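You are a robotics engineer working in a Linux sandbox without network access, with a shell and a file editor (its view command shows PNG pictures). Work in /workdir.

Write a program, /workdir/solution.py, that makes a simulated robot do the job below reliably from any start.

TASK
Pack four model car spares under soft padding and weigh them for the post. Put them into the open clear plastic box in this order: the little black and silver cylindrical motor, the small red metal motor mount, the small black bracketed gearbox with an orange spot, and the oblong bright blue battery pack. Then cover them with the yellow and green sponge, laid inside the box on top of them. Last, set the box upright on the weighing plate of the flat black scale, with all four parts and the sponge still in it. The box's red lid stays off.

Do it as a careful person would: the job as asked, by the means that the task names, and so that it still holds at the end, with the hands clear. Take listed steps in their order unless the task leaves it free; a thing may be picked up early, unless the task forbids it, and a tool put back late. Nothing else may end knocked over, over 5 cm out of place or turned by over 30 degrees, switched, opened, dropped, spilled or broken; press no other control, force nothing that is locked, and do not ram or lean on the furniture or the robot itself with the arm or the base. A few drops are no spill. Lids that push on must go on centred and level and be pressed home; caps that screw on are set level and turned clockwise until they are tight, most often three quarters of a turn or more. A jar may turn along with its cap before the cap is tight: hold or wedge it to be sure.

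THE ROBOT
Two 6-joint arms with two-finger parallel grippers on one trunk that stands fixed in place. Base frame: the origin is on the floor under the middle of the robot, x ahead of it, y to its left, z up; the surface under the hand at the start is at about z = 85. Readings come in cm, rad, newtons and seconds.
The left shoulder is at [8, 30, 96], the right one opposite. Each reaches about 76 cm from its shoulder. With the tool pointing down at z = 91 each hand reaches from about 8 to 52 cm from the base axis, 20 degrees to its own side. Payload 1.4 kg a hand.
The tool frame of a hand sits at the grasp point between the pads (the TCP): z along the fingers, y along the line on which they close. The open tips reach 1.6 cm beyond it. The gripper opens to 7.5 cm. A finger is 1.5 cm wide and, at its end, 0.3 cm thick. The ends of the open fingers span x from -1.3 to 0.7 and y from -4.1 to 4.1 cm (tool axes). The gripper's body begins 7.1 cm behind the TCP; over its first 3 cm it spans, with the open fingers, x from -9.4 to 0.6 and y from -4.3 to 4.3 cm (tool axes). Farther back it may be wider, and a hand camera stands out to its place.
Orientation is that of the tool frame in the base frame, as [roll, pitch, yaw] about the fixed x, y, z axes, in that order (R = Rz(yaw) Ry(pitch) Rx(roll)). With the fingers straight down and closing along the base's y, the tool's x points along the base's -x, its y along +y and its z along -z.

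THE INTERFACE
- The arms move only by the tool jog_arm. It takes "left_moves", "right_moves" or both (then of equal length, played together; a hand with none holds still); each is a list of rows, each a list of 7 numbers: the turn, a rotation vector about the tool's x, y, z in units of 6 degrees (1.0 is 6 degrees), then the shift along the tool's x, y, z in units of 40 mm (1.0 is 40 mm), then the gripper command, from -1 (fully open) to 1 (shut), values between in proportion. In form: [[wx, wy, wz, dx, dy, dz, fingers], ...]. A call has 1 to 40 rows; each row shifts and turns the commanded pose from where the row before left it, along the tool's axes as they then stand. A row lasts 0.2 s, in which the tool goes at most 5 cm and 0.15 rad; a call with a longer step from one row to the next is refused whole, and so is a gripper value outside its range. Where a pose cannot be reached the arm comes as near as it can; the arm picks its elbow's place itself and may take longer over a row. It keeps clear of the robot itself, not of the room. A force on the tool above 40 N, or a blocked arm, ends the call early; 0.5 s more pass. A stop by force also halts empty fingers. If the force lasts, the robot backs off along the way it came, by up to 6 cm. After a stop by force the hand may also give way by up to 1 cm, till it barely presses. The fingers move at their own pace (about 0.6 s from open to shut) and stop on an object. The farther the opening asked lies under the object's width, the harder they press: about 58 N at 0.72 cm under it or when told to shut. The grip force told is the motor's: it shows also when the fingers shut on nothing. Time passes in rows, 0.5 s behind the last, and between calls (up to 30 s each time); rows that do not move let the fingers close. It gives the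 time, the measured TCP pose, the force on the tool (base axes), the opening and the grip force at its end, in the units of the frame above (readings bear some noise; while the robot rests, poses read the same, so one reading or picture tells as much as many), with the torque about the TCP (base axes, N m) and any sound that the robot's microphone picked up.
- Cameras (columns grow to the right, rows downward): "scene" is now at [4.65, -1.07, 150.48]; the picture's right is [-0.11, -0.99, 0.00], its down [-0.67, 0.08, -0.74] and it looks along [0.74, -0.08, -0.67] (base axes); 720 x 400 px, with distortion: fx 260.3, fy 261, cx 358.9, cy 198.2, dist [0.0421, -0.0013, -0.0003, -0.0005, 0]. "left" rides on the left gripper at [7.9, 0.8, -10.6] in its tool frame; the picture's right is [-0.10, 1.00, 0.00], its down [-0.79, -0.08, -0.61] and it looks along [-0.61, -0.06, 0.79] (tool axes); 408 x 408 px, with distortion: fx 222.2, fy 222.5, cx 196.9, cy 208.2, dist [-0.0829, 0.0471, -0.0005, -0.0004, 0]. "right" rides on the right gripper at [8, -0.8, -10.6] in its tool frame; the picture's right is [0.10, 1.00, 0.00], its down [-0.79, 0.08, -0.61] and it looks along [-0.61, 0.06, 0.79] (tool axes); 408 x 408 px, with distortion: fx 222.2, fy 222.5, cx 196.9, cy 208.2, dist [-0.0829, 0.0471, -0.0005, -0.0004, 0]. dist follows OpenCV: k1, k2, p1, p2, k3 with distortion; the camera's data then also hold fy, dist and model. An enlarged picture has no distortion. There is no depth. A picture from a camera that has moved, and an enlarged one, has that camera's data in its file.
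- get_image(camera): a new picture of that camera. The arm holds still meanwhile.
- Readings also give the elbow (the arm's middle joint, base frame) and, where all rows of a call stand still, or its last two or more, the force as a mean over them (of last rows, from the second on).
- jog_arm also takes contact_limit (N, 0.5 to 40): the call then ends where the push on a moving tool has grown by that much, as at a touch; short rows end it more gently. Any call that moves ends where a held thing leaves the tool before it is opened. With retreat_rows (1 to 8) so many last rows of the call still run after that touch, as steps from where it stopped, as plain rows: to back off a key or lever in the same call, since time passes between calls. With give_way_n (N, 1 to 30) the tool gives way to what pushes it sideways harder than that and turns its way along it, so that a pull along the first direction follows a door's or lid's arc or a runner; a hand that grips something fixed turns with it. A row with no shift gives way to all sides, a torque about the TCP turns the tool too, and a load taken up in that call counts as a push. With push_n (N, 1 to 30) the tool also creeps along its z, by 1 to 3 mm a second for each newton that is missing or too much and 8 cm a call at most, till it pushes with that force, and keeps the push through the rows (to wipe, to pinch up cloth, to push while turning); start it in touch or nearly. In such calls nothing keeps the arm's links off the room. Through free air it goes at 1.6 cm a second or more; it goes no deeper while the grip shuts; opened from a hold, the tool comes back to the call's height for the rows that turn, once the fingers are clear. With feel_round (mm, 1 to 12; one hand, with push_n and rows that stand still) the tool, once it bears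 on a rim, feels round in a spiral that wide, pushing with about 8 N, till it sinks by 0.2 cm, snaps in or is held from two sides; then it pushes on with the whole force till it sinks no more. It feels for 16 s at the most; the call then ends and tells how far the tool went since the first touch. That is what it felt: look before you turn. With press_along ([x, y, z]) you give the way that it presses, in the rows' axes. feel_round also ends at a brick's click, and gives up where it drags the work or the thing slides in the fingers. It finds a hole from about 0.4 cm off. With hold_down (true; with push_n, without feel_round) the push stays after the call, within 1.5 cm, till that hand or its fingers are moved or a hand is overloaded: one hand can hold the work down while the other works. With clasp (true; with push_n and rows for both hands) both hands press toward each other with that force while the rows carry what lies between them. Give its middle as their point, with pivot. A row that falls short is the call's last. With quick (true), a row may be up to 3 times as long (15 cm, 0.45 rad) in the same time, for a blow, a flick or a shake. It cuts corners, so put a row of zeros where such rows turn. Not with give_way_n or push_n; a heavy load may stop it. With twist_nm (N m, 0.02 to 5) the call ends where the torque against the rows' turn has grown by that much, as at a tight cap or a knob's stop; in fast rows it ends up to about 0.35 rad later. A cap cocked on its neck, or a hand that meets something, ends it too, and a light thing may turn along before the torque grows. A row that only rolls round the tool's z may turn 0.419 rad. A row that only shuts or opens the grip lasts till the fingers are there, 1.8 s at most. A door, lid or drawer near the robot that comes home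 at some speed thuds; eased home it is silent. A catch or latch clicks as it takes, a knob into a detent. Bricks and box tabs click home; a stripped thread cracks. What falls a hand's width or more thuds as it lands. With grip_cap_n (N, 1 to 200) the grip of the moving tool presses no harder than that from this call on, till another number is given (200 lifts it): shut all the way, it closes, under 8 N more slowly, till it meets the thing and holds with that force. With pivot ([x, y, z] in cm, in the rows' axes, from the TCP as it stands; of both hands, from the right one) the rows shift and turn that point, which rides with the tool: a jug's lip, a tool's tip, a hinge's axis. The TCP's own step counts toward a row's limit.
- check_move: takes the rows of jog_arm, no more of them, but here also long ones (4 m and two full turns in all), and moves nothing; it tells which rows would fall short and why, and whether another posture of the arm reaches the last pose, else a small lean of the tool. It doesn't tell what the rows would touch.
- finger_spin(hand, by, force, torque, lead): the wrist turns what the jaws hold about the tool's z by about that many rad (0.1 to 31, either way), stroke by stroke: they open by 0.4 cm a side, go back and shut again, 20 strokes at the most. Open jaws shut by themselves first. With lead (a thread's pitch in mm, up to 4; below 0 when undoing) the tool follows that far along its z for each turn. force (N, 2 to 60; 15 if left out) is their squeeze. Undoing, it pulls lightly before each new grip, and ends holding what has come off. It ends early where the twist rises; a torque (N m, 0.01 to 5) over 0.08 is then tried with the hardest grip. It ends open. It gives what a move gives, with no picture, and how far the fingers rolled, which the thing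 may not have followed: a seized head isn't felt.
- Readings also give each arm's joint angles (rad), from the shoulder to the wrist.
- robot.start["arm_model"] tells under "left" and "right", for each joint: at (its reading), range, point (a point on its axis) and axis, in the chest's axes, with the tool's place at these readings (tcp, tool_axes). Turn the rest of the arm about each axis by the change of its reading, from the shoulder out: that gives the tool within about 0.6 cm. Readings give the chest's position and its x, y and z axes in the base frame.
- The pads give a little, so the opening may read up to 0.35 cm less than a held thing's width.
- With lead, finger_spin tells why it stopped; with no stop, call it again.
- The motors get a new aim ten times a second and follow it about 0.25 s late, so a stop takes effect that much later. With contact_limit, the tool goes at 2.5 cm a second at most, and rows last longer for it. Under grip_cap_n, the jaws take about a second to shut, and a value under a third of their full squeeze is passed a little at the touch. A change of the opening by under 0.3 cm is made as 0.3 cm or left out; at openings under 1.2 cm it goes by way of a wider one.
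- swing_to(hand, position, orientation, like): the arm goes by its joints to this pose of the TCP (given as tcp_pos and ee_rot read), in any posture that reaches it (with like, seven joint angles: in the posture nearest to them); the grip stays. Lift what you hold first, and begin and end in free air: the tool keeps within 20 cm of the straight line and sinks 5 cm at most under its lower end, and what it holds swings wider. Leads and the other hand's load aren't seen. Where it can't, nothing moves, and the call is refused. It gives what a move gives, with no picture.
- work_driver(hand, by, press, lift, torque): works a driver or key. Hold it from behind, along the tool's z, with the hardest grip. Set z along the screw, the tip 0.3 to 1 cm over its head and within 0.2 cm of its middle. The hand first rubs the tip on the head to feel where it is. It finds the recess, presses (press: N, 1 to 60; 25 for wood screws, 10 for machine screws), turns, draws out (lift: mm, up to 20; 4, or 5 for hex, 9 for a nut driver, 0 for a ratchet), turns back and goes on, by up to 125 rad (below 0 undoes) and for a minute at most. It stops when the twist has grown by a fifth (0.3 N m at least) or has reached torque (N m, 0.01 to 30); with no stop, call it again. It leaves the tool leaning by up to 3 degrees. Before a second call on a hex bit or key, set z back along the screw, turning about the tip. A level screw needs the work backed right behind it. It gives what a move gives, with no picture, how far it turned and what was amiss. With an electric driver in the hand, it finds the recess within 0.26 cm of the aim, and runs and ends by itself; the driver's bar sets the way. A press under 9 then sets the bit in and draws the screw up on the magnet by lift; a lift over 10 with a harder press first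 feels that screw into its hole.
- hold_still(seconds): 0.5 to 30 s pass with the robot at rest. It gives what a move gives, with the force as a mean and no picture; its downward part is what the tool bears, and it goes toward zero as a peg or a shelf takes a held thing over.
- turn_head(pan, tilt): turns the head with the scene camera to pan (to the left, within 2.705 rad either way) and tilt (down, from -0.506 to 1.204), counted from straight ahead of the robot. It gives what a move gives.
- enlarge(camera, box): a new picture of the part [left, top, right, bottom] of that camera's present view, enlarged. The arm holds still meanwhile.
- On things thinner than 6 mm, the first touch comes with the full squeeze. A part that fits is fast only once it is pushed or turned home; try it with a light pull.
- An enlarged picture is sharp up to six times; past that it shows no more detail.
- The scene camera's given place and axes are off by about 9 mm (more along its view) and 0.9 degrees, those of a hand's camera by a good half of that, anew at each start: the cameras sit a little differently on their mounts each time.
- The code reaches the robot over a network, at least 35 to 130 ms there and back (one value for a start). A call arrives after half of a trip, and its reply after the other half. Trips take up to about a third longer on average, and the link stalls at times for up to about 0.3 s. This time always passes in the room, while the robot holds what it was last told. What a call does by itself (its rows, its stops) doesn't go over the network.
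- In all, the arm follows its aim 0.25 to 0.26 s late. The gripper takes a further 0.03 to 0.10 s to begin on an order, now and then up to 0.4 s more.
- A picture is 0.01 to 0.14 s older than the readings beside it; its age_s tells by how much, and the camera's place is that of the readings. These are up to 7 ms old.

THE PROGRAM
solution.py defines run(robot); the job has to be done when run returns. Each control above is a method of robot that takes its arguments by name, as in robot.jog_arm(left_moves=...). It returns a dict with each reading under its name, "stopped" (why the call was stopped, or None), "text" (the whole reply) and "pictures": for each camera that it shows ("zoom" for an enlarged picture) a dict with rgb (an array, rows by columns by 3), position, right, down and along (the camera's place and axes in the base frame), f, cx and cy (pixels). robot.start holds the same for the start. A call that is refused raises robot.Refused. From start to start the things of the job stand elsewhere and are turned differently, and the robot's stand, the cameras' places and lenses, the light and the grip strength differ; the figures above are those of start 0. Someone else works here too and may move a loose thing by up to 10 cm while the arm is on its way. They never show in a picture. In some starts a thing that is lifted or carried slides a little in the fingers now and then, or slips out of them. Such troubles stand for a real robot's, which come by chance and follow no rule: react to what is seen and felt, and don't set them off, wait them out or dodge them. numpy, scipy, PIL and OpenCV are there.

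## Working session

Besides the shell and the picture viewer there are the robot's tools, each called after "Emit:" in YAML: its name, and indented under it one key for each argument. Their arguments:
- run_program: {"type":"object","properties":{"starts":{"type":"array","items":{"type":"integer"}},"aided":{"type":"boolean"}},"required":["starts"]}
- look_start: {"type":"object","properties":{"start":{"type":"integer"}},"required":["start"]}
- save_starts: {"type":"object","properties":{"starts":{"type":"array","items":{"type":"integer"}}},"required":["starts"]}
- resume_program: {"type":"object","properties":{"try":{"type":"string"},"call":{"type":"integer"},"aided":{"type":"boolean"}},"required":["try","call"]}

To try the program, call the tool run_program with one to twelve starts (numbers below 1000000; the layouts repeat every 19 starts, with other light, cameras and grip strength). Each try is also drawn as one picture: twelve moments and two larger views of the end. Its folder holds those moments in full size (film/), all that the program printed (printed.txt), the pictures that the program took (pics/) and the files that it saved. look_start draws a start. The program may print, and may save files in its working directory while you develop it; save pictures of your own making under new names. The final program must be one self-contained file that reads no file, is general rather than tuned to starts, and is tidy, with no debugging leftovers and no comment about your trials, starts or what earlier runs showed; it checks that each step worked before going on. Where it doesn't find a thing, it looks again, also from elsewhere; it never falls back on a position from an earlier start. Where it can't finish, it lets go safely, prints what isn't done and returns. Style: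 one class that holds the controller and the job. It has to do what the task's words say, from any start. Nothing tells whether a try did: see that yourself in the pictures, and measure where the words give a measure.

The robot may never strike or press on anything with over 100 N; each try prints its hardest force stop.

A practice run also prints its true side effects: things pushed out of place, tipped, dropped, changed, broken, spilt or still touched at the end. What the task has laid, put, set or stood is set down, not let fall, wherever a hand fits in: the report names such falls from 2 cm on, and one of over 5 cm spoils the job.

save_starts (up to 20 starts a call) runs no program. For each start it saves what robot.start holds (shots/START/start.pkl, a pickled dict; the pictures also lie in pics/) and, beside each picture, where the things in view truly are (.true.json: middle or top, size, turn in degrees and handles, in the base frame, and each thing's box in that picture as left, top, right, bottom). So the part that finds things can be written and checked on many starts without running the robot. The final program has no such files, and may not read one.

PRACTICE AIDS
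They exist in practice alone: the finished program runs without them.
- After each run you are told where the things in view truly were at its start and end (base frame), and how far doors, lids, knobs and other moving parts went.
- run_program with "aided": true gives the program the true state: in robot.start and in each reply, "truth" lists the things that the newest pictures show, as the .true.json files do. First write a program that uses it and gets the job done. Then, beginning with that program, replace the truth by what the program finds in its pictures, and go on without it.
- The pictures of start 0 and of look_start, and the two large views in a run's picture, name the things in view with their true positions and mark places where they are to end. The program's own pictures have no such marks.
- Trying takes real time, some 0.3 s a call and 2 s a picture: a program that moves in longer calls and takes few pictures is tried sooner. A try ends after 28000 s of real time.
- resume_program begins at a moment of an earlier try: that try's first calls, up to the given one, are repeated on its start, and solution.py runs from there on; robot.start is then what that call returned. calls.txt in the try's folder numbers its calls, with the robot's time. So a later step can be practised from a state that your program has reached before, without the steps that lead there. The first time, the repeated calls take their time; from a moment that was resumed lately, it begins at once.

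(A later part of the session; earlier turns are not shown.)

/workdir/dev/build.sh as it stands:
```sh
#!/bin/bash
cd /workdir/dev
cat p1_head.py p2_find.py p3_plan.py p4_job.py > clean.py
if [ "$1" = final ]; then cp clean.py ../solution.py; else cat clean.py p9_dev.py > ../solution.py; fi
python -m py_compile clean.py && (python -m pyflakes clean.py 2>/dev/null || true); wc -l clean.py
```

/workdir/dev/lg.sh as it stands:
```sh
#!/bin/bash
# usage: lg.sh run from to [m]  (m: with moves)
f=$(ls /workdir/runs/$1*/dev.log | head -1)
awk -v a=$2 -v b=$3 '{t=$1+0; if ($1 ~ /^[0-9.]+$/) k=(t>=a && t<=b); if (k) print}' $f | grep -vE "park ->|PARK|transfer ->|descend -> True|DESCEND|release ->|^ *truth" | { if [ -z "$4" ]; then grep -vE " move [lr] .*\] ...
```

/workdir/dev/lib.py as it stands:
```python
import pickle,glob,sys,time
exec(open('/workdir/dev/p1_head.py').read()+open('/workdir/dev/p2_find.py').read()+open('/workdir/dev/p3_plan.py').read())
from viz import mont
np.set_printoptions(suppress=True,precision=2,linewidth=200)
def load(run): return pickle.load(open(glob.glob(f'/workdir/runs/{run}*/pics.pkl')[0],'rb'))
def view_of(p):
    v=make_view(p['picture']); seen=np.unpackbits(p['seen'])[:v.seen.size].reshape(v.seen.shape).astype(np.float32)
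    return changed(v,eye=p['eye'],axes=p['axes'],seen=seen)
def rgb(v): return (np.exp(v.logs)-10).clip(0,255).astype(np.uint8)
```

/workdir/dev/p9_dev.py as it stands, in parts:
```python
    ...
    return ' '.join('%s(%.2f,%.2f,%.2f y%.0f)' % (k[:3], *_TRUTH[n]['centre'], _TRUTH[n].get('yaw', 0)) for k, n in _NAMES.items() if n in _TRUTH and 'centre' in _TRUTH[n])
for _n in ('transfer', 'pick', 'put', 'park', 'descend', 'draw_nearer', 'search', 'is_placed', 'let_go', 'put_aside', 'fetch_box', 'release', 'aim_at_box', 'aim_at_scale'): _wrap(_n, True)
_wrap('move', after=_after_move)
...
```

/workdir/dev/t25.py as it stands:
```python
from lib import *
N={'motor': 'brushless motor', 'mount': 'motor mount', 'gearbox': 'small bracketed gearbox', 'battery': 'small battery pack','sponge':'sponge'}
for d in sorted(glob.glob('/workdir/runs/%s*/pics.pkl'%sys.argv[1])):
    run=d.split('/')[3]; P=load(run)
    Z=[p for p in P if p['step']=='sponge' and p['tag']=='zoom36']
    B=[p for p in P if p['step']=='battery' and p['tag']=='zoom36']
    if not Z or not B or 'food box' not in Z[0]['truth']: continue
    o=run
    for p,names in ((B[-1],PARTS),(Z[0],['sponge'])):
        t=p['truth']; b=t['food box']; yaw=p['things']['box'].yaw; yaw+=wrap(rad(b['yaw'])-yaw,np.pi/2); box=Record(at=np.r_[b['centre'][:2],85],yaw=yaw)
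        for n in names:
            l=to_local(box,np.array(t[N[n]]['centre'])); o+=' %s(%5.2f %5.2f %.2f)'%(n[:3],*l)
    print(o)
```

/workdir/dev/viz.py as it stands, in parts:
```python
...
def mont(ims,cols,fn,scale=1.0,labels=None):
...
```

View /tmp/a.png

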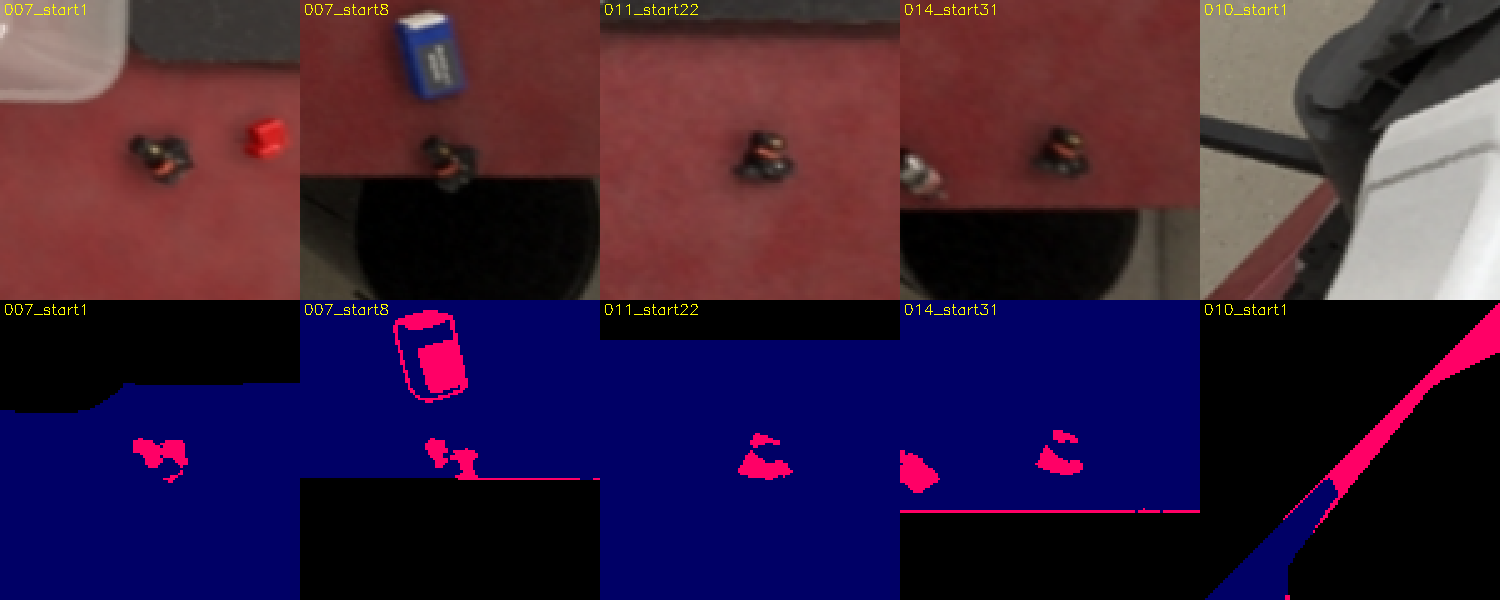

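```bash
cd /workdir/dev; for v in "0.4, -0.75, 0.4" "0.5, -0.75, 0.25" "0.5, -0.9, 0.4"; do sed -i -E "s/for step in \([^)]*\):/for step in ($v):/" p2_find.py; echo "== $v"; python t26.py '0[01][0-9]' 2>&1 | awk 'NF>1' | grep -v start23; done; git diff --stat 2>/dev/null | tail -1; grep -n "for step in" p2_find.py p3_plan.py
```

```text
== 0.4, -0.75, 0.4
007_start2 F6:mot(49,7)
009_start10 M6:gea(51,8)
010_start1 F33:mot(61,-19) F35:mot(61,-19) F42:mot(48,-9) F44:mot(48,-9) F46:mot(48,-9) F48:mot(48,-9) F50:mot(47,-9) F52:mot(48,-9)
010_start10 F33:mot(61,-19) F35:mot(61,-19) F42:mot(48,-9) F44:mot(48,-9) F46:mot(48,-9) F48:mot(48,-9) F50:mot(47,-9) F52:mot(48,-9)
013_start25 F29:mot(38,-50)
014_start31 M6:gea(56,22) M12:gea(56,22) M15:gea(56,22) M18:gea(56,22) M22:gea(56,22) M25:gea(56,22) M28:gea(56,22) M32:gea(56,22) M35:gea(56,17) M38:gea(56,17)
== 0.5, -0.75, 0.25
007_start2 F6:mot(49,7)
009_start10 M6:gea(51,8)
013_start25 F29:mot(39,-51)
== 0.5, -0.9, 0.4
007_start2 F6:mot(49,7)
009_start10 M6:gea(51,8)
010_start1 F33:mot(61,-19) F35:mot(61,-19) F42:mot(47,-9) F44:mot(48,-9) F46:mot(48,-9) F48:mot(48,-9) F50:mot(47,-9) F52:mot(48,-9)
010_start10 F33:mot(61,-19) F35:mot(61,-19) F42:mot(47,-9) F44:mot(48,-9) F46:mot(48,-9) F48:mot(48,-9) F50:mot(47,-9) F52:mot(48,-9)
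013_start25 F29:mot(38,-50)
014_start31 M15:gea(56,22)
p2_find.py:161:            for step in (0.5, -0.9, 0.4):
p3_plan.py:327:            for step in np.outer(np.arange(0, 18, 1.5), [-np.cos(toward), -np.sin(toward), 0, 0, 0, 0])]
```

```bash
cd /workdir/dev; sed -i -E "s/for step in \([^)]*\):/for step in (0.5, -0.75, 0.25):/" p2_find.py; sed -i "s/'aim_at_scale'): _wrap/'aim_at_scale', 'inspect'): _wrap/" p9_dev.py; ./build.sh; python -m pyflakes clean.py 2>/dev/null | head
```

```text
1475 clean.py
```

Emit:
run_program:
  starts: [90,37,42,32,109,39]
  aided: true

```text
start 90: the program ran to its end; ended at 754 s after 363 calls; force stops 0; side effects: none; picture: runs/020_start90/film.png
truly, at the start (base frame, cm): brushless motor middle [43.3, 12.7, 85.8], turned 22.0 degrees; food box middle [54.7, -9.1, 88.0], turned -53.0 degrees; motor mount middle [53.9, 22.7, 85.5], turned -35.0 degrees; small bracketed gearbox middle [47.1, 8.3, 85.6], turned 28.0 degrees; small battery pack middle [47.7, 16.3, 85.5], turned -166.0 degrees; sponge middle [76.7, -24.9, 86.6]; scale pan top [66.6, 3.0, 86.8], turned 135.0 degrees; pickup body shell middle [69.6, 35.0, 88.8], turned -45.0 degrees; scale tare button middle [70.1, 14.2, 86.9], slid to -0.0 (shut 0.0, open 0.2); scale middle [67.9, 4.2, 85.9], turned 135.0 degrees
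truly, at the end (base frame, cm): food box middle [66.3, 3.2, 89.8], turned -49.0 degrees; motor mount middle [63.1, 2.9, 87.7], turned -142.0 degrees; small battery pack middle [66.7, 0.5, 87.7], turned -139.0 degrees; sponge middle [66.8, 2.3, 90.3]; scale pan top [66.6, 3.0, 86.8], turned 135.0 degrees
truly, parts that move: scale tare button slides from 0 (shut) to 2 (open) mm: -0 at the start, -0 to -0 on the way, -0 at the end; throttle stick turns from 0 (shut) to 25 (open) degrees: 0 at the start, 0 to 0 on the way, 0 at the end; radio power switch slides from 0 (shut) to 10 (open) mm: 0 at the start, 0 to 0 on the way, 0 at the end; front right wheel turns from 0 (shut) to 360 (open) degrees: -0 at the start, -0 to -0 on the way, -0 at the end; steering stick turns from 0 (shut) to 25 (open) degrees: -0 at the start, -0 to -0 on the way, -0 at the end

start 37: the program ran to its end; ended at 362 s after 201 calls; force stops 0; side effects: none; picture: runs/020_start37/film.png
truly, at the start (base frame, cm): brushless motor middle [44.9, 7.2, 85.8], turned -99.0 degrees; food box middle [45.0, -5.0, 88.0], turned -90.0 degrees; motor mount middle [39.9, 13.1, 85.5], turned -113.0 degrees; small bracketed gearbox middle [55.6, 19.1, 85.6], turned -6.0 degrees; small battery pack middle [64.0, 18.4, 85.5], turned -2.0 degrees; sponge middle [60.9, -21.1, 86.6]; scale pan top [59.2, -5.0, 86.8], turned 90.0 degrees; scale middle [61.0, -5.0, 85.9], turned 90.0 degrees; scale tare button middle [69.6, 0.5, 86.9], slid to -0.0 (shut 0.0, open 0.2); front right wheel middle [73.1, -58.0, 96.6], turned to -0.0 degrees (shut 0.0, open 360.0); light kit lead middle [74.3, -58.5, 85.9], turned -90.0 degrees
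truly, at the end (base frame, cm): brushless motor middle [60.7, -1.6, 88.0], turned -87.0 degrees; food box middle [59.3, -4.6, 89.8], turned -89.0 degrees; motor mount middle [57.9, -2.0, 87.7], turned -92.0 degrees; small bracketed gearbox middle [59.4, -4.8, 87.8], turned -5.0 degrees; small battery pack middle [59.6, -7.9, 87.7], turned -23.0 degrees; sponge middle [59.4, -5.6, 90.1]; scale pan top [59.2, -5.0, 86.8], turned 90.0 degrees
truly, parts that move: scale tare button slides from 0 (shut) to 2 (open) mm: -0 at the start, -0 to -0 on the way, -0 at the end; front right wheel turns from 0 (shut) to 360 (open) degrees: -0 at the start, -0 to -0 on the way, -0 at the end; throttle stick turns from 0 (shut) to 25 (open) degrees: 0 at the start, 0 to 0 on the way, 0 at the end; radio power switch slides from 0 (shut) to 10 (open) mm: 0 at the start, 0 to 0 on the way, 0 at the end; battery strap turns from 0 (shut) to 180 (open) degrees: 180 at the start, 180 to 180 on the way, 180 at the end; front left wheel turns from 0 (shut) to 360 (open) degrees: -0 at the start, -0 to -0 on the way, -0 at the end; steering tie rod turns from 0 (shut) to 30 (open) degrees: -0 at the start, -0 to -0 on the way, -0 at the end; steering servo arm turns from 0 (shut) to 30 (open) degrees: 0 at the start, 0 to 0 on the way, 0 at the end

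start 42: the program ran to its end; ended at 362 s after 196 calls; force stops 0; side effects: none; picture: runs/020_start42/film.png
truly, at the start (base frame, cm): brushless motor middle [41.2, 23.1, 85.8], turned 7.0 degrees; food box middle [45.0, -5.0, 88.0], turned -90.0 degrees; motor mount middle [41.7, 18.1, 85.5], turned 112.0 degrees; small bracketed gearbox middle [59.1, 14.6, 85.6], turned 146.0 degrees; small battery pack middle [61.0, 22.6, 85.5], turned 150.0 degrees; sponge middle [62.7, -24.0, 86.6]; scale pan top [59.2, -5.0, 86.8], turned 90.0 degrees; scale middle [61.0, -5.0, 85.9], turned 90.0 degrees; scale tare button middle [69.6, 0.5, 86.9], slid to -0.0 (shut 0.0, open 0.2); front right wheel middle [73.1, -58.0, 96.6], turned to -0.0 degrees (shut 0.0, open 360.0); light kit lead middle [74.3, -58.5, 85.9], turned -90.0 degrees
truly, at the end (base frame, cm): brushless motor middle [60.4, -1.6, 88.0], turned 88.0 degrees; food box middle [59.4, -4.7, 89.8], turned -89.0 degrees; motor mount middle [58.0, -2.1, 87.7], turned 87.0 degrees; small bracketed gearbox middle [59.5, -5.0, 87.8], turned -174.0 degrees; small battery pack middle [59.5, -8.3, 87.7], turned 175.0 degrees; sponge middle [59.5, -5.0, 90.1]; scale pan top [59.2, -5.0, 86.8], turned 90.0 degrees
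truly, parts that move: scale tare button slides from 0 (shut) to 2 (open) mm: -0 at the start, -0 to -0 on the way, -0 at the end; front right wheel turns from 0 (shut) to 360 (open) degrees: -0 at the start, -0 to -0 on the way, -0 at the end; battery strap turns from 0 (shut) to 180 (open) degrees: 180 at the start, 180 to 180 on the way, 180 at the end; radio power switch slides from 0 (shut) to 10 (open) mm: 0 at the start, 0 to 0 on the way, 0 at the end; front left wheel turns from 0 (shut) to 360 (open) degrees: -0 at the start, -0 to -0 on the way, -0 at the end; steering tie rod turns from 0 (shut) to 30 (open) degrees: -0 at the start, -0 to -0 on the way, -0 at the end; left steering knuckle turns from 0 (shut) to 28 (open) degrees: 0 at the start, 0 to 0 on the way, 0 at the end; throttle stick turns from 0 (shut) to 25 (open) degrees: 0 at the start, 0 to 0 on the way, 0 at the end

start 32: the program ran to its end; ended at 365 s after 204 calls; force stops 0; side effects: none; picture: runs/020_start32/film.png
truly, at the start (base frame, cm): brushless motor middle [44.8, 23.9, 85.8], turned -103.0 degrees; food box middle [42.7, -10.8, 88.0], turned -93.0 degrees; motor mount middle [58.1, 19.7, 85.5], turned 138.0 degrees; small bracketed gearbox middle [65.7, 20.3, 85.6], turned 31.0 degrees; small battery pack middle [49.3, 14.3, 85.5], turned -32.0 degrees; sponge middle [46.6, -26.8, 86.6]; scale pan top [59.2, -5.0, 86.8], turned 90.0 degrees; scale middle [61.0, -5.0, 85.9], turned 90.0 degrees; scale tare button middle [69.6, 0.5, 86.9], slid to -0.0 (shut 0.0, open 0.2); front right wheel middle [73.1, -58.0, 96.6], turned to -0.0 degrees (shut 0.0, open 360.0); light kit lead middle [74.3, -58.5, 85.9], turned -90.0 degrees
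truly, at the end (base frame, cm): brushless motor middle [60.3, -2.0, 88.0], turned -88.0 degrees; food box middle [59.3, -5.0, 89.8], turned -90.0 degrees; motor mount middle [58.2, -2.7, 87.7], turned 177.0 degrees; small bracketed gearbox middle [60.6, -5.7, 87.8], turned 78.0 degrees; small battery pack middle [59.1, -8.7, 87.7], turned -14.0 degrees; sponge middle [59.6, -5.6, 90.1]; scale pan top [59.2, -5.0, 86.8], turned 90.0 degrees
truly, parts that move: scale tare button slides from 0 (shut) to 2 (open) mm: -0 at the start, -0 to -0 on the way, -0 at the end; front right wheel turns from 0 (shut) to 360 (open) degrees: -0 at the start, -0 to -0 on the way, -0 at the end; throttle stick turns from 0 (shut) to 25 (open) degrees: 0 at the start, 0 to 0 on the way, 0 at the end; radio power switch slides from 0 (shut) to 10 (open) mm: 0 at the start, 0 to 0 on the way, 0 at the end; battery strap turns from 0 (shut) to 180 (open) degrees: 180 at the start, 180 to 180 on the way, 180 at the end; front left wheel turns from 0 (shut) to 360 (open) degrees: -0 at the start, -0 to -0 on the way, -0 at the end; steering tie rod turns from 0 (shut) to 30 (open) degrees: -0 at the start, -0 to -0 on the way, -0 at the end; left steering knuckle turns from 0 (shut) to 28 (open) degrees: 0 at the start, 0 to 0 on the way, 0 at the end

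start 109: the program ran to its end; ended at 636 s after 298 calls; force stops 0; side effects: none; picture: runs/020_start109/film.png
truly, at the start (base frame, cm): brushless motor middle [43.3, 12.7, 85.8], turned 22.0 degrees; food box middle [54.7, -9.1, 88.0], turned -53.0 degrees; motor mount middle [53.9, 22.7, 85.5], turned -35.0 degrees; small bracketed gearbox middle [47.1, 8.3, 85.6], turned 28.0 degrees; small battery pack middle [47.7, 16.3, 85.5], turned -166.0 degrees; sponge middle [76.7, -24.9, 86.6]; scale pan top [66.6, 3.0, 86.8], turned 135.0 degrees; pickup body shell middle [69.6, 35.0, 88.8], turned -45.0 degrees; scale middle [67.9, 4.2, 85.9], turned 135.0 degrees
truly, at the end (base frame, cm): food box middle [66.9, 2.9, 89.8], turned -97.0 degrees; motor mount middle [65.7, 5.4, 87.7], turned 160.0 degrees; small bracketed gearbox middle [66.3, 1.8, 87.8], turned -19.0 degrees; small battery pack middle [66.3, -0.9, 87.7], turned 85.0 degrees; sponge middle [66.7, 2.0, 90.1]; scale pan top [66.6, 3.0, 86.8], turned 135.0 degrees
truly, parts that move: scale tare button slides from 0 (shut) to 2 (open) mm: -0 at the start, -0 to -0 on the way, -0 at the end; throttle stick turns from 0 (shut) to 25 (open) degrees: 0 at the start, 0 to 0 on the way, 0 at the end; radio power switch slides from 0 (shut) to 10 (open) mm: 0 at the start, 0 to 0 on the way, 0 at the end; front right wheel turns from 0 (shut) to 360 (open) degrees: -0 at the start, -0 to -0 on the way, -0 at the end; steering stick turns from 0 (shut) to 25 (open) degrees: -0 at the start, -0 to -0 on the way, -0 at the end; battery box lid turns from 0 (shut) to 105 (open) degrees: -0 at the start, -0 to -0 on the way, -0 at the end

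start 39: the program ran to its end; ended at 369 s after 206 calls; force stops 0; side effects: none; picture: runs/020_start39/film.png
truly, at the start (base frame, cm): brushless motor middle [49.7, 31.8, 85.8], turned 88.0 degrees; food box middle [51.8, 6.4, 88.0], turned -89.0 degrees; motor mount middle [68.2, 17.6, 85.5], turned 68.0 degrees; small bracketed gearbox middle [62.7, 18.4, 85.6], turned -153.0 degrees; small battery pack middle [58.1, 31.3, 85.5], turned -63.0 degrees; sponge middle [59.7, -24.6, 86.6]; scale pan top [69.2, 5.0, 86.8], turned 90.0 degrees
truly, at the end (base frame, cm): food box middle [68.9, 4.9, 89.8], turned -93.0 degrees; motor mount middle [68.6, 8.1, 87.7], turned 93.0 degrees; small battery pack middle [68.4, 1.4, 87.7], turned -17.0 degrees; sponge middle [68.8, 4.6, 90.1]; scale pan top [69.2, 5.0, 86.8], turned 90.0 degrees
truly, parts that move: scale tare button slides from 0 (shut) to 2 (open) mm: -0 at the start, -0 to -0 on the way, -0 at the end; front right wheel turns from 0 (shut) to 360 (open) degrees: -0 at the start, -0 to -0 on the way, -0 at the end; front left wheel turns from 0 (shut) to 360 (open) degrees: -0 at the start, -0 to -0 on the way, -0 at the end; battery strap turns from 0 (shut) to 180 (open) degrees: 180 at the start, 180 to 180 on the way, 180 at the end; radio power switch slides from 0 (shut) to 10 (open) mm: 0 at the start, 0 to 0 on the way, 0 at the end; steering stick turns from 0 (shut) to 25 (open) degrees: -0 at the start, -0 to -0 on the way, -0 at the end; throttle stick turns from 0 (shut) to 25 (open) degrees: 0 at the start, 0 to 0 on the way, 0 at the end
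```

```bash
cd /workdir/dev; python sumry.py 020; python t25.py 020; for r in 020_start90 020_start109; do echo == $r; W=200 ./lg.sh $r 200 800 | grep -E "TRANSFER|plan_|PICK|pick ->|DRAW|FETCH|survey|put ->|MOVED|stopped|fingers" | sed -E 's/scale:\([^)]*\) //' ; done | cut -c1-170
```

```text
020_start109 635.3 mou:descF@143 gea:stop@190 gea:PICKFAIL@195 bat:fetch@263 spo:drag@416 spo:reg0@426 spo:fetch@447 w0.65 spo:reg0@529 w4.65 (1.00,0.10 y0 s0.97) box:descF@620 (0.78,0.20 y-4 s0.95) 
020_start32 364.6 w4.68 spo:reg0@288 (0.56,0.45 y-2 s0.92) (0.71,0.79 y2 s0.86) 
020_start37 360.9 w4.58 spo:reg0@284 (1.00,0.40 y2 s0.93) (1.12,0.57 y2 s0.91) 
020_start39 368.5 mou:fp0@149 w4.33 (0.41,0.39 y-4 s0.94) (0.20,0.11 y-8 s0.87) 
020_start42 361.3 w4.45 spo:reg0@280 (0.30,0.30 y-4 s0.92) (0.41,0.69 y2 s0.87) 
020_start90 754.4 bat:fetch@221 bat:stop@356 bat:descF@356 bat:fp0@369 spo:drag@369 spo:reg0@378 spo:fetch@399 w0.65 spo:drag@465 w4.45 (0.31,0.85 y10 s0.90) (0.17,3.15 y2 s0.80) (-0.29,-0.34,4.8 y2 s0.82) spo:drag@620 spo:moved@633 (0.17,3.15 y2 s0.79) (-0.29,-0.34,4.8 y2 s0.82) spo:drag@640 (1.49,2.05 y0 s0.88) (0.18,-0.09,4.8 y2 s0.88) spo:reg0@681 w0.00 spo:PICKFAIL@700 (1.14,0.40 y-4 s0.82) 
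020_start109 mot(-1.06  2.13 1.20) mou(-2.37 -1.39 0.90) gea( 1.25 -0.37 1.00) bat( 4.04 -0.07 0.90) spo( 1.04 -0.07 3.30)
020_start32 mot(-2.99  0.94 1.20) mou(-2.30 -1.21 0.90) gea( 0.70  1.17 1.00) bat( 3.74 -0.28 0.90) spo( 0.58  0.34 3.30)
020_start37 mot(-3.00  1.40 1.20) mou(-2.60 -1.40 0.90) gea( 0.10  0.10 1.00) bat( 3.30  0.30 0.90) spo( 0.90  0.08 3.30)
020_start39 mot(-2.87  1.75 1.20) mou(-3.21 -0.54 0.90) gea( 0.00  0.10 1.00) bat( 3.70 -0.06 0.90) spo( 0.31  0.19 3.40)
020_start42 mot(-3.10  1.10 1.20) mou(-2.70 -1.40 0.90) gea( 0.20  0.10 1.00) bat( 3.50 -0.00 0.90) spo( 0.30 -0.00 3.30)
020_start90 mot(-1.20  2.08 1.20) mou(-2.31 -0.58 0.90) gea( 1.96  0.49 1.00) bat( 1.96 -1.42 1.70) spo( 0.10 -0.02 4.20)
== 020_start90
 209.3 fingers 2.9 {} -> w2.92 grip 0.2 pose [54.45 -9.71 87.35 | 43 28 6] F [-3. -1. 0.] 
 214.3 fingers 7.5 {} -> w7.48 grip 0.0 pose [53.20 -10.88 95.56 | 44 29 5] F [5. 2. 2.] 
 214.3 put -> (1.37,0.05,0.7 y180 s0.00)
 221.2 survey box:(53.84,-8.29 y-46 s0.63) sponge:(76.35,-24.47 y66 s0.91) battery:(48.11,16.03 y12 s0.94 sh0.27) 
 221.2 TRANSFER battery
 221.2 plan_transfer battery -> <cost 10.1 [47.58 15.91 86.81 | 372 25 0] left>
 221.2 plan_fetch -> <cost 7.6 [48.26 -2.98 90.37 | 46 25 -5] right>
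 221.2 FETCH_BOX <cost 7.6 [48.26 -2.98 90.37 | 46 25 -5] right>
 221.2 PICK box <cost 7.6 [48.26 -2.98 90.37 | 46 25 -5] right>
 268.4 fingers 0.0 {'grip_cap_n': 200.0} -> w0.65 grip 57.9 pose [48.38 -3.05 90.06 | 45 25 -5] F [1. 2. 1.] 
 271.1 pick -> True
 281.9 fingers 2.0 {} -> w2.01 grip 0.1 pose [39.19 9.83 89.94 | 45 25 -5] F [-0. -1. 1.] 
 287.6 fingers 7.5 {} -> w7.48 grip 0.0 pose [38.24 8.87 95.08 | 45 25 -5] F [-3. -2. -2.] 
 295.4 survey box:(44.50,5.07 y-47 s0.65) sponge:(76.35,-24.34 y69 s0.91) battery:(48.11,16.03 y12 s0.94 sh0.28) 
 295.4 plan_transfer battery -> <cost 7.0 [47.92 15.99 86.81 | 372 10 0] left>
 295.4 plan_fetch -> <cost 7.6 [38.92 10.38 90.37 | 46 25 -5] left>
 295.4 PICK battery <cost 7.0 [47.92 15.99 86.81 | 372 10 0] left>
 340.4 fingers 0.0 {'grip_cap_n': 25.0} -> w2.24 grip 21.8 pose [48.01 16.05 86.53 | 13 10 0] F [-2. -1. -0.] 
 342.6 pick -> True
 356.6 move l [44.79 2.44 88.97 | 43 24 -6] err [-0.01 0.29 -0.78] [ 0.3 -0.5 1.2] w2.24 F [1. 0. 0.] stopped in row 3 (left hand): the force on the tool changed by as mu
 358.2 fingers 2.9 {} -> w2.92 grip 0.1 pose [44.75 2.74 88.20 | 44 23 -5] F [-3. 2. -0.] 
 362.7 fingers 7.5 {} -> w7.48 grip 0.0 pose [43.50 1.78 95.19 | 44 24 -6] F [-1. 1. -1.] 
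 362.7 put -> (1.67,-0.95,1.2 y90 s0.00)
 369.3 survey box:(44.57,5.00 y-47 s0.65) sponge:(76.35,-24.34 y69 s0.92) 
 369.3 TRANSFER sponge
 369.3 plan_transfer sponge -> None
 369.3 plan_drag sponge -> <cost 6.8 [76.98 -23.76 89.08 | -72 27 62] right>
 369.3 DRAW_NEARER sponge <cost 6.8 [76.98 -23.76 89.08 | -72 27 62] right>
 399.2 survey box:(44.57,5.00 y-47 s0.65) sponge:(65.03,-17.32 y70 s0.93) 
 399.2 plan_transfer sponge -> None
 399.2 plan_fetch -> <cost 14.2 [39.04 10.35 90.37 | 45 25 -5] left>
 399.2 FETCH_BOX <cost 14.2 [39.04 10.35 90.37 | 45 25 -5] left>
 399.2 PICK box <cost 14.2 [39.04 10.35 90.37 | 45 25 -5] left>
 442.8 fingers 0.0 {'grip_cap_n': 200.0} -> w0.65 grip 58.1 pose [39.19 10.25 90.39 | 45 25 -5] F [ 1. -1. 2.] 
 445.4 pick -> True
 455.7 fingers 2.0 {} -> w2.04 grip 0.1 pose [44.07 13.25 90.51 | 15 25 -6] F [-2. -0. 2.] 
 460.0 fingers 7.5 {} -> w7.51 grip 0.2 pose [42.98 13.40 94.87 | 16 25 -5] F [ 1. -0. -1.] 
 465.4 survey box:(45.88,6.00 y-77 s0.69) sponge:(65.16,-17.20 y74 s0.93) 
 465.4 plan_transfer sponge -> None
 465.4 plan_drag sponge -> <cost 3.9 [65.71 -17.81 89.42 | 12 42 -0] right>
 465.4 DRAW_NEARER sponge <cost 3.9 [65.71 -17.81 89.42 | 12 42 -0] right>
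 496.0 survey box:(45.88,6.00 y-77 s0.68) sponge:(62.10,-13.45 y42 s0.94) 
 496.0 plan_transfer sponge -> <cost 3.9 [61.39 -14.09 88.08 | 402 45 0] right>
 496.0 PICK sponge <cost 3.9 [61.39 -14.09 88.08 | 402 45 0] right>
 516.3 fingers 0.0 {'grip_cap_n': 8.0} -> w4.45 grip 5.2 pose [61.71 -14.07 87.80 | 42 45 -0] F [-2. -0. 2.] 
 519.7 pick -> True
 543.4 fingers 7.5 {} -> w6.36 grip 0.0 pose [46.34 5.05 91.02 | 103 50 -0] F [ 1. -0. 2.] 
 549.6 fingers 6.04 {} -> w6.09 grip 1.3 pose [46.30 5.05 90.98 | 103 50 -0] F [2. 0. 0.] 
 556.9 fingers 7.5 {} -> w6.77 grip 0.1 pose [46.22 4.91 91.67 | 103 50 -1] F [6. 3. 1.] 
 563.1 fingers 6.449999999999999 {} -> w6.46 grip 0.1 pose [46.21 4.90 91.70 | 103 50 -1] F [ 3. 1. -0.] 
 565.8 fingers 7.5 {} -> w7.48 grip 0.0 pose [46.36 4.97 93.53 | 105 51 -4] F [ 2. 1. -1.] 
 570.3 fingers 7.5 {} -> w7.48 grip 0.1 pose [46.76 2.63 96.89 | 103 51 -1] F [-3. -0. 0.] 
 570.3 put -> (0.22,0.05,2.9 y180 s0.00)
 579.0 survey box:(46.02,6.00 y-76 s0.67) 
 579.0 TRANSFER box
 579.0 plan_transfer box -> <cost 1.0 [43.77 13.35 90.12 | 19 50 -7] left>
 579.0 PICK box <cost 1.0 [43.77 13.35 90.12 | 19 50 -7] left>
 595.6 fingers 0.0 {'grip_cap_n': 200.0} -> w0.68 grip 58.1 pose [43.88 13.25 90.19 | 20 50 -8] F [-2. 1. 2.] 
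 598.2 pick -> True
 608.2 fingers 2.0 {} -> w1.97 grip 0.0 pose [64.75 10.11 92.20 | 21 51 -9] F [ 0. -1. 2.] 
 613.9 fingers 7.5 {} -> w7.45 grip 0.1 pose [62.40 10.21 96.84 | 21 51 -8] F [-1. 1. 0.] 
 613.9 put -> (7.86,19.56,2.0 y361 s0.00)
 620.9 survey box:(66.22,2.93,86.8 y-76 s0.42) 
 620.9 TRANSFER sponge
 620.9 plan_transfer sponge -> None
 620.9 plan_drag sponge -> <cost 6.3 [66.21 4.02 95.78 | -24 58 0] left>
 620.9 DRAW_NEARER sponge <cost 6.3 [66.21 4.02 95.78 | -24 58 0] left>
 633.2 refit sponge MOVED
 640.9 survey box:(66.22,2.93,86.8 y-76 s0.42) 
 640.9 plan_transfer sponge -> None
 640.9 plan_drag sponge -> <cost 6.3 [66.21 4.02 95.78 | -24 58 0] left>
 640.9 DRAW_NEARER sponge <cost 6.3 [66.21 4.02 95.78 | -24 58 0] left>
 673.4 survey box:(55.12,-2.45 y-63 s0.44) 
 673.4 plan_transfer sponge -> <cost 4.6 [54.66 -1.81 92.88 | 299 45 0] left>
 673.4 PICK sponge <cost 4.6 [54.66 -1.81 92.88 | 299 45 0] left>
 696.0 fingers 0.0 {'grip_cap_n': 8.0} -> w0.00 grip 0.1 pose [54.73 -1.70 92.62 | -61 45 0] F [-4. 2. -1.] 
 697.8 fingers 7.5 {} -> w7.48 grip 0.0 pose [54.61 -2.06 92.69 | -61 45 -0] F [ 3. -1. 1.] 
 700.3 pick -> False
 706.9 survey box:(54.62,-3.38 y-44 s0.54) 
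 706.9 TRANSFER box
 706.9 plan_transfer box -> <cost 1.2 [48.78 1.61 89.95 | 54 60 -9] right>
 706.9 PICK box <cost 1.2 [48.78 1.61 89.95 | 54 60 -9] right>
 725.7 fingers 0.0 {'grip_cap_n': 200.0} -> w0.99 grip 58.1 pose [49.04 1.65 90.27 | 54 61 -10] F [-2. -1. 1.] 
 729.4 pick -> True
 738.6 fingers 2.0 {} -> w2.01 grip 0.4 pose [61.18 8.46 92.30 | 53 62 -10] F [-2. -2. 2.] 
 745.9 fingers 7.5 {} -> w7.51 grip 0.0 pose [59.02 6.46 96.64 | 52 60 -9] F [-0. 1. -1.] 
 745.9 put -> (4.04,13.20,2.0 y358 s0.00)
 754.4 survey box:(66.19,3.05,86.8 y-47 s0.52) 
== 020_start109
 203.6 survey box:(53.93,-7.39 y-42 s0.76) sponge:(76.86,-24.28 y69 s0.91) battery:(47.92,16.05 y15 s0.93 sh0.26) gearbox:(47.01,8.35 y153 s0.72 sh0.05) 
 203.6 plan_transfer gearbox -> <cost 2.7 [46.66 7.67 86.75 | 423 35 0] right>
 203.6 PICK gearbox <cost 2.7 [46.66 7.67 86.75 | 423 35 0] right>
 232.9 fingers 0.0 {'grip_cap_n': 25.0} -> w1.90 grip 21.0 pose [46.96 7.92 86.96 | 63 36 -0] F [ 1. -1. 2.] 
 237.2 pick -> True
 252.0 fingers 2.9 {} -> w2.89 grip 0.1 pose [54.00 -8.59 87.52 | 48 29 6] F [-5. -2. -1.] 
 256.8 fingers 7.5 {} -> w7.49 grip 0.1 pose [52.94 -10.25 95.32 | 47 29 6] F [ 3. -0. 0.] 
 256.8 put -> (0.70,-0.38,0.6 y180 s0.00)
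 263.1 survey box:(53.93,-7.39 y-42 s0.75) sponge:(76.98,-24.27 y70 s0.91) battery:(47.92,16.05 y15 s0.93 sh0.26) 
 263.1 TRANSFER battery
 263.1 plan_transfer battery -> <cost 9.8 [47.39 15.90 86.81 | 375 25 0] left>
 263.1 plan_fetch -> <cost 6.6 [47.99 -2.49 90.37 | 50 25 -5] right>
 263.1 FETCH_BOX <cost 6.6 [47.99 -2.49 90.37 | 50 25 -5] right>
 263.1 PICK box <cost 6.6 [47.99 -2.49 90.37 | 50 25 -5] right>
 309.6 fingers 0.0 {'grip_cap_n': 200.0} -> w0.65 grip 58.0 pose [48.10 -2.54 90.28 | 50 25 -5] F [-2. -2. 2.] 
 313.3 pick -> True
 323.3 fingers 2.0 {} -> w2.05 grip 0.0 pose [38.76 9.63 90.40 | 50 26 -5] F [-1. -1. 2.] 
 328.6 fingers 7.5 {} -> w7.46 grip 0.0 pose [37.95 8.61 95.14 | 50 25 -5] F [-0. -1. -2.] 
 336.4 survey box:(44.32,4.68 y-42 s0.74) sponge:(76.85,-24.29 y69 s0.91) battery:(47.92,16.05 y15 s0.93 sh0.27) 
 336.4 plan_transfer battery -> <cost 5.7 [47.29 15.88 86.79 | 375 30 0] left>
 336.4 plan_fetch -> <cost 6.6 [38.30 9.48 90.37 | 51 25 -5] left>
 336.4 PICK battery <cost 5.7 [47.29 15.88 86.79 | 375 30 0] left>
 381.3 fingers 0.0 {'grip_cap_n': 25.0} -> w2.21 grip 21.6 pose [47.43 15.90 86.69 | 15 30 0] F [-2. 0. 1.] 
 383.5 pick -> True
 404.6 fingers 2.9 {} -> w2.89 grip 0.0 pose [47.24 2.27 87.81 | -41 16 0] F [-2. 2. 4.] 
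 410.4 fingers 7.5 {} -> w7.49 grip 0.0 pose [46.41 2.98 96.11 | -41 17 0] F [ 1. -1. 1.] 
 410.4 put -> (3.95,-0.08,0.9 y0 s0.00)
 416.9 survey box:(44.96,4.11 y-41 s0.71) sponge:(77.23,-24.40 y69 s0.91) 
 416.9 TRANSFER sponge
 416.9 plan_transfer sponge -> None
 416.9 plan_drag sponge -> <cost 7.5 [77.37 -24.86 89.08 | -82 27 62] right>
 416.9 DRAW_NEARER sponge <cost 7.5 [77.37 -24.86 89.08 | -82 27 62] right>
 447.7 survey box:(44.96,4.11 y-41 s0.71) sponge:(65.52,-17.83 y68 s0.93) 
 447.7 plan_transfer sponge -> None
 447.7 plan_fetch -> <cost 13.9 [38.86 8.80 90.37 | 52 25 -5] left>
 447.7 FETCH_BOX <cost 13.9 [38.86 8.80 90.37 | 52 25 -5] left>
 447.7 PICK box <cost 13.9 [38.86 8.80 90.37 | 52 25 -5] left>
 493.9 fingers 0.0 {'grip_cap_n': 200.0} -> w0.65 grip 58.2 pose [39.11 8.77 90.39 | 52 25 -5] F [ 1. -2. 2.] 
 496.4 pick -> True
 509.7 fingers 2.0 {} -> w1.95 grip 0.1 pose [48.82 13.37 90.52 | -7 26 -6] F [-2. 0. 2.] 
 515.1 fingers 7.5 {} -> w7.49 grip 0.0 pose [47.59 13.93 94.85 | -8 25 -5] F [ 1. -1. -2.] 
 520.7 survey box:(47.50,6.25 y-102 s0.78) sponge:(65.53,-17.82 y68 s0.93) 
 520.7 plan_transfer sponge -> <cost 12.3 [64.97 -18.79 87.92 | 428 55 -6] right>
 520.7 PICK sponge <cost 12.3 [64.97 -18.79 87.92 | 428 55 -6] right>
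 538.3 fingers 0.0 {'grip_cap_n': 8.0} -> w4.65 grip 4.7 pose [64.92 -18.99 87.85 | 68 55 -6] F [-4. -0. 1.] 
 541.2 pick -> True
 562.1 fingers 7.5 {} -> w6.53 grip 0.0 pose [47.06 3.87 91.28 | 78 50 -1] F [ 0. -1. 2.] 
 568.2 fingers 6.21 {} -> w6.24 grip 0.3 pose [47.04 3.85 91.24 | 78 50 -1] F [-0. -1. 2.] 
 575.6 fingers 7.5 {} -> w6.81 grip 0.0 pose [47.04 3.84 91.81 | 79 51 -2] F [ 1. 1. -2.] 
 577.2 fingers 6.489999999999999 {} -> w6.50 grip 0.0 pose [47.04 3.83 91.82 | 79 51 -2] F [ 2. 2. -0.] 
 579.9 fingers 7.5 {} -> w7.49 grip 0.0 pose [47.14 3.87 93.77 | 80 52 -4] F [ 4. 1. -1.] 
 583.7 fingers 7.5 {} -> w7.49 grip 0.1 pose [46.57 1.52 96.87 | 79 51 -2] F [-0. 1. -2.] 
 583.7 put -> (1.50,-0.15,2.8 y180 s0.00)
 590.9 survey box:(47.36,6.25 y-102 s0.77) 
 590.9 TRANSFER box
 590.9 plan_transfer box -> <cost 1.2 [48.43 13.86 90.12 | -6 50 -7] left>
 590.9 PICK box <cost 1.2 [48.43 13.86 90.12 | -6 50 -7] left>
 609.3 fingers 0.0 {'grip_cap_n': 200.0} -> w0.75 grip 57.4 pose [48.48 13.85 90.12 | -6 50 -7] F [-1. 0. 1.] 
 612.0 pick -> True
 622.2 fingers 2.0 {} -> w1.98 grip 0.0 pose [67.44 10.59 92.27 | 2 51 -9] F [-2. 1. 0.] 
 628.1 fingers 7.5 {} -> w7.46 grip 0.0 pose [65.22 11.29 96.75 | 1 51 -8] F [-3. 2. -2.] 
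 628.1 put -> (-0.66,20.16,2.2 y366 s0.00)
 635.3 survey box:(66.94,2.96,86.8 y-98 s0.48) 
 635.3 TRANSFER sponge
 635.3 TRANSFER box
```

```bash
cd /workdir/dev; for r in 020_start90 020_start109; do echo == $r; W=200 ./lg.sh $r 44 205 | grep -E "TRANSFER|plan_|pick ->|DRAW|FETCH|survey|put ->|MOVED|stopped|RELEASE|find_packed|DESC" | sed -E 's/scale:\([^)]*\) //; s/sponge:\([^)]*\) //' ; done | cut -c1-190; python - <<'E'
from lib import *
ims=[];lab=[]
for run in ('020_start90','020_start109'):
    P=load(run)
    I=[i for i,p in enumerate(P) if p['tag']=='zoom36'][:6]
    for i in I:
        im=P[i]['picture']['rgb'][:,160:560]
        ims.append(im); lab.append(f'{run[-2:]} {i} {P[i]["step"]}')
mont(ims,6,'/tmp/a.png',0.75,lab)
E
```

```text
== 020_start90
 45.3 survey box:(54.77,-8.86 y-53 s0.66) battery:(48.11,16.03 y12 s0.94 sh0.27) mount:(54.03,22.29 y-37 s0.83 sh1.00) gearbox:(46.99,8.41 
 45.3 TRANSFER motor
 45.3 plan_transfer motor -> <cost 2.9 [43.44 13.22 86.75 | 290 35 0] left>
 70.9 pick -> True
 83.9 RELEASE left [54.00 -5.85 87.34 | -53 35 12]
 91.3 put -> (-2.10,1.40,0.6 y90 s0.00)
 99.1 survey box:(54.55,-8.93 y-52 s0.65) battery:(48.11,16.03 y12 s0.94 sh0.27) mount:(54.03,22.29 y-37 s0.83 sh1.00) gearbox:(46.99,8.41 
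 99.1 find_packed motor -> (-1.47,1.47,0.4 y97 s0.60)
 99.1 TRANSFER mount
 99.1 plan_transfer mount -> <cost 4.1 [53.63 21.77 86.79 | 53 30 0] left>
 128.3 pick -> True
 147.7 RELEASE left [51.83 -6.62 87.25 | -52 37 -6]
 155.2 put -> (-2.29,-0.72,0.8 y-90 s0.00)
 162.9 survey box:(53.91,-8.29 y-47 s0.65) battery:(48.11,16.03 y12 s0.94 sh0.27) gearbox:(46.99,8.41 y140 s0.77 sh0.06) 
 162.9 find_packed mount -> (-2.15,-0.47,0.4 y-88 s0.82)
 162.9 TRANSFER gearbox
 162.9 plan_transfer gearbox -> <cost 3.2 [46.50 7.82 86.75 | 410 35 0] right>
 194.7 pick -> True
== 020_start109
 44.5 survey box:(55.07,-9.04 y-52 s0.73) battery:(47.92,16.05 y15 s0.93 sh0.26) mount:(53.89,22.44 y-37 s0.82 sh0.75) gearbox:(46.95,8.39 
 44.5 TRANSFER motor
 44.5 plan_transfer motor -> <cost 3.0 [43.26 13.14 86.75 | 292 35 0] left>
 68.8 pick -> True
 80.1 RELEASE left [54.17 -6.15 87.26 | -42 35 6]
 86.8 put -> (-1.95,1.24,0.5 y100 s0.00)
 94.5 survey box:(55.14,-8.82 y-49 s0.76) battery:(47.92,16.05 y15 s0.93 sh0.26) mount:(53.89,22.44 y-37 s0.82 sh0.75) gearbox:(46.95,8.39 
 94.5 find_packed motor -> (-1.89,1.26,0.4 y105 s0.75)
 94.5 TRANSFER mount
 94.5 plan_transfer mount -> <cost 5.1 [53.49 21.92 86.79 | 53 30 0] left>
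 123.8 pick -> True
 143.6 RELEASE left [51.61 -6.09 87.32 | -49 37 -12]
 151.0 put -> (-2.14,-1.15,1.0 y-90 s0.00)
 158.6 survey box:(53.93,-7.39 y-42 s0.77) battery:(47.92,16.05 y15 s0.93 sh0.26) gearbox:(46.95,8.39 y138 s0.75 sh0.05) 
 158.6 find_packed mount -> (-2.13,-1.28,0.4 y-92 s0.66)
 158.6 TRANSFER gearbox
 158.6 plan_transfer gearbox -> <cost 2.7 [46.44 7.83 86.75 | 408 35 0] right>
 190.5 move r [46.80 8.11 89.10 | 48 38 -1] err [-0.14 -0.17 -0.04] [-0.1 -0.2 -0.1] w0.00 F [1. 2. 0.] stopped in row 3 (right hand): the held thing left the tool; the commanded pose is now
 195.3 pick -> False
 203.6 survey box:(53.93,-7.39 y-42 s0.76) battery:(47.92,16.05 y15 s0.93 sh0.26) gearbox:(47.01,8.35 y153 s0.72 sh0.05) 
 203.6 plan_transfer gearbox -> <cost 2.7 [46.66 7.67 86.75 | 423 35 0] right>
```

View /tmp/a.png

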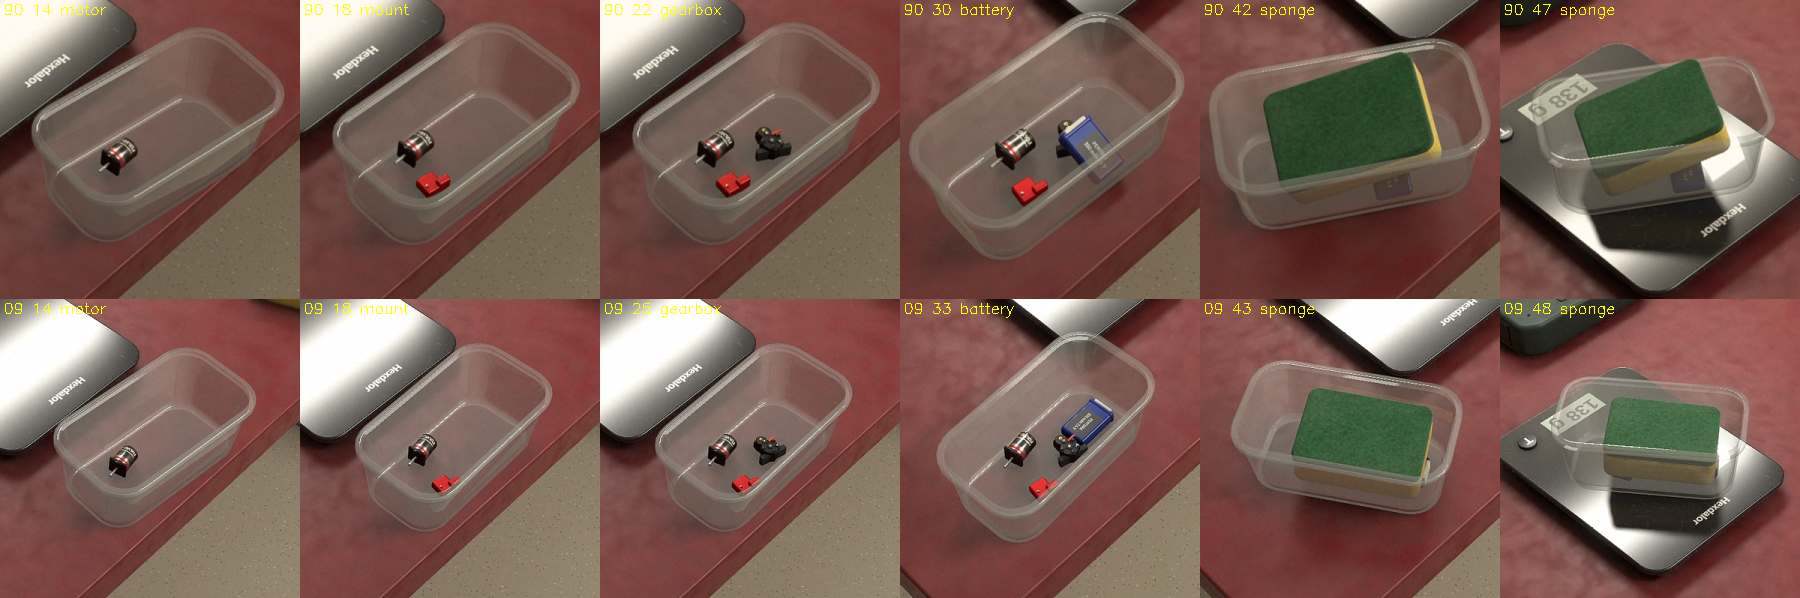

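```bash
cd /workdir/dev; cat t23.py
```

```text
src=open("t16.py").read(); exec(src[:src.index("if __name__")])
exec(open('p4_job.py').read())
F=lambda q:Record(at=q[:3],yaw=q[3])
class Dry(Packer):
    def __init__(s,th,hands): s.things,s.packed,s.hands,s.out=th,{},hands,[]
    def park(s,h): pass
    def fetch_box(s,p):
        b=s.things['box']=placed(F(p.place.pose),inside_box(F(p.pose),s.things['box'])); b.at[2]=85; s.out.append('FETCH%.1f(%.0f,%.0f,%.0f)'%(p.cost,*b.at[:2],np.degrees(b.yaw)))
    def draw_nearer(s,n,p):
        b=s.things[n]=placed(F(p.end),inside_box(F(p.pose),s.things[n])); s.out.append('DRAG%.1f(%.0f,%.0f,%.0f)'%(p.cost,*b.at[:2],np.degrees(b.yaw)))
    def pick(s,n,p):
        s.n,s.p=n,p; lo=lift_off(p.hand,load_of(n,s.things[n],p.pose,p.width),s.things); d=np.linalg.norm((lo-p.pose)[:2])
        s.out.append('%s%s%.1f/%.1f%s'%(n[:3],p.hand.name[0].upper(),p.cost,p.place.cost,'' if n=='box' else '^' if lo[2]-p.pose[2]>5 else '>%.0f'%d if d>0.5 else '')); return True
    def put(s,h):
        new=placed(F(s.p.place.pose),inside_box(F(s.p.pose),s.things[s.n]))
        if s.n!='box': s.things.pop(s.n); s.packed[s.n]=inside_box(s.things['box'],new); s.packed[s.n].at[2]=1.8 if s.n=='sponge' else 0.4
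        return True
def dry(th,hands):
    d=Dry(th,hands); t0=time.time()
    try:
        for n in [*PARTS,'sponge','box']:
            for i in range(8):
                if d.advance(n): break
            else: d.out.append('STUCK'); break
    except RuntimeError as e: d.out.append('FAIL '+str(e))
    return ' '.join(d.out)+' %.0fs'%(time.time()-t0)
if __name__=='__main__':
    hands[1].twist=rad([-3.2,0.5,-2.3]); hands[1].shift=np.array([.25,.47,.7]); hands[0].twist=rad([-2,0.5,1])
    for n in map(int,sys.argv[1:]): print(n,dry(world(n),hands),flush=True)
```

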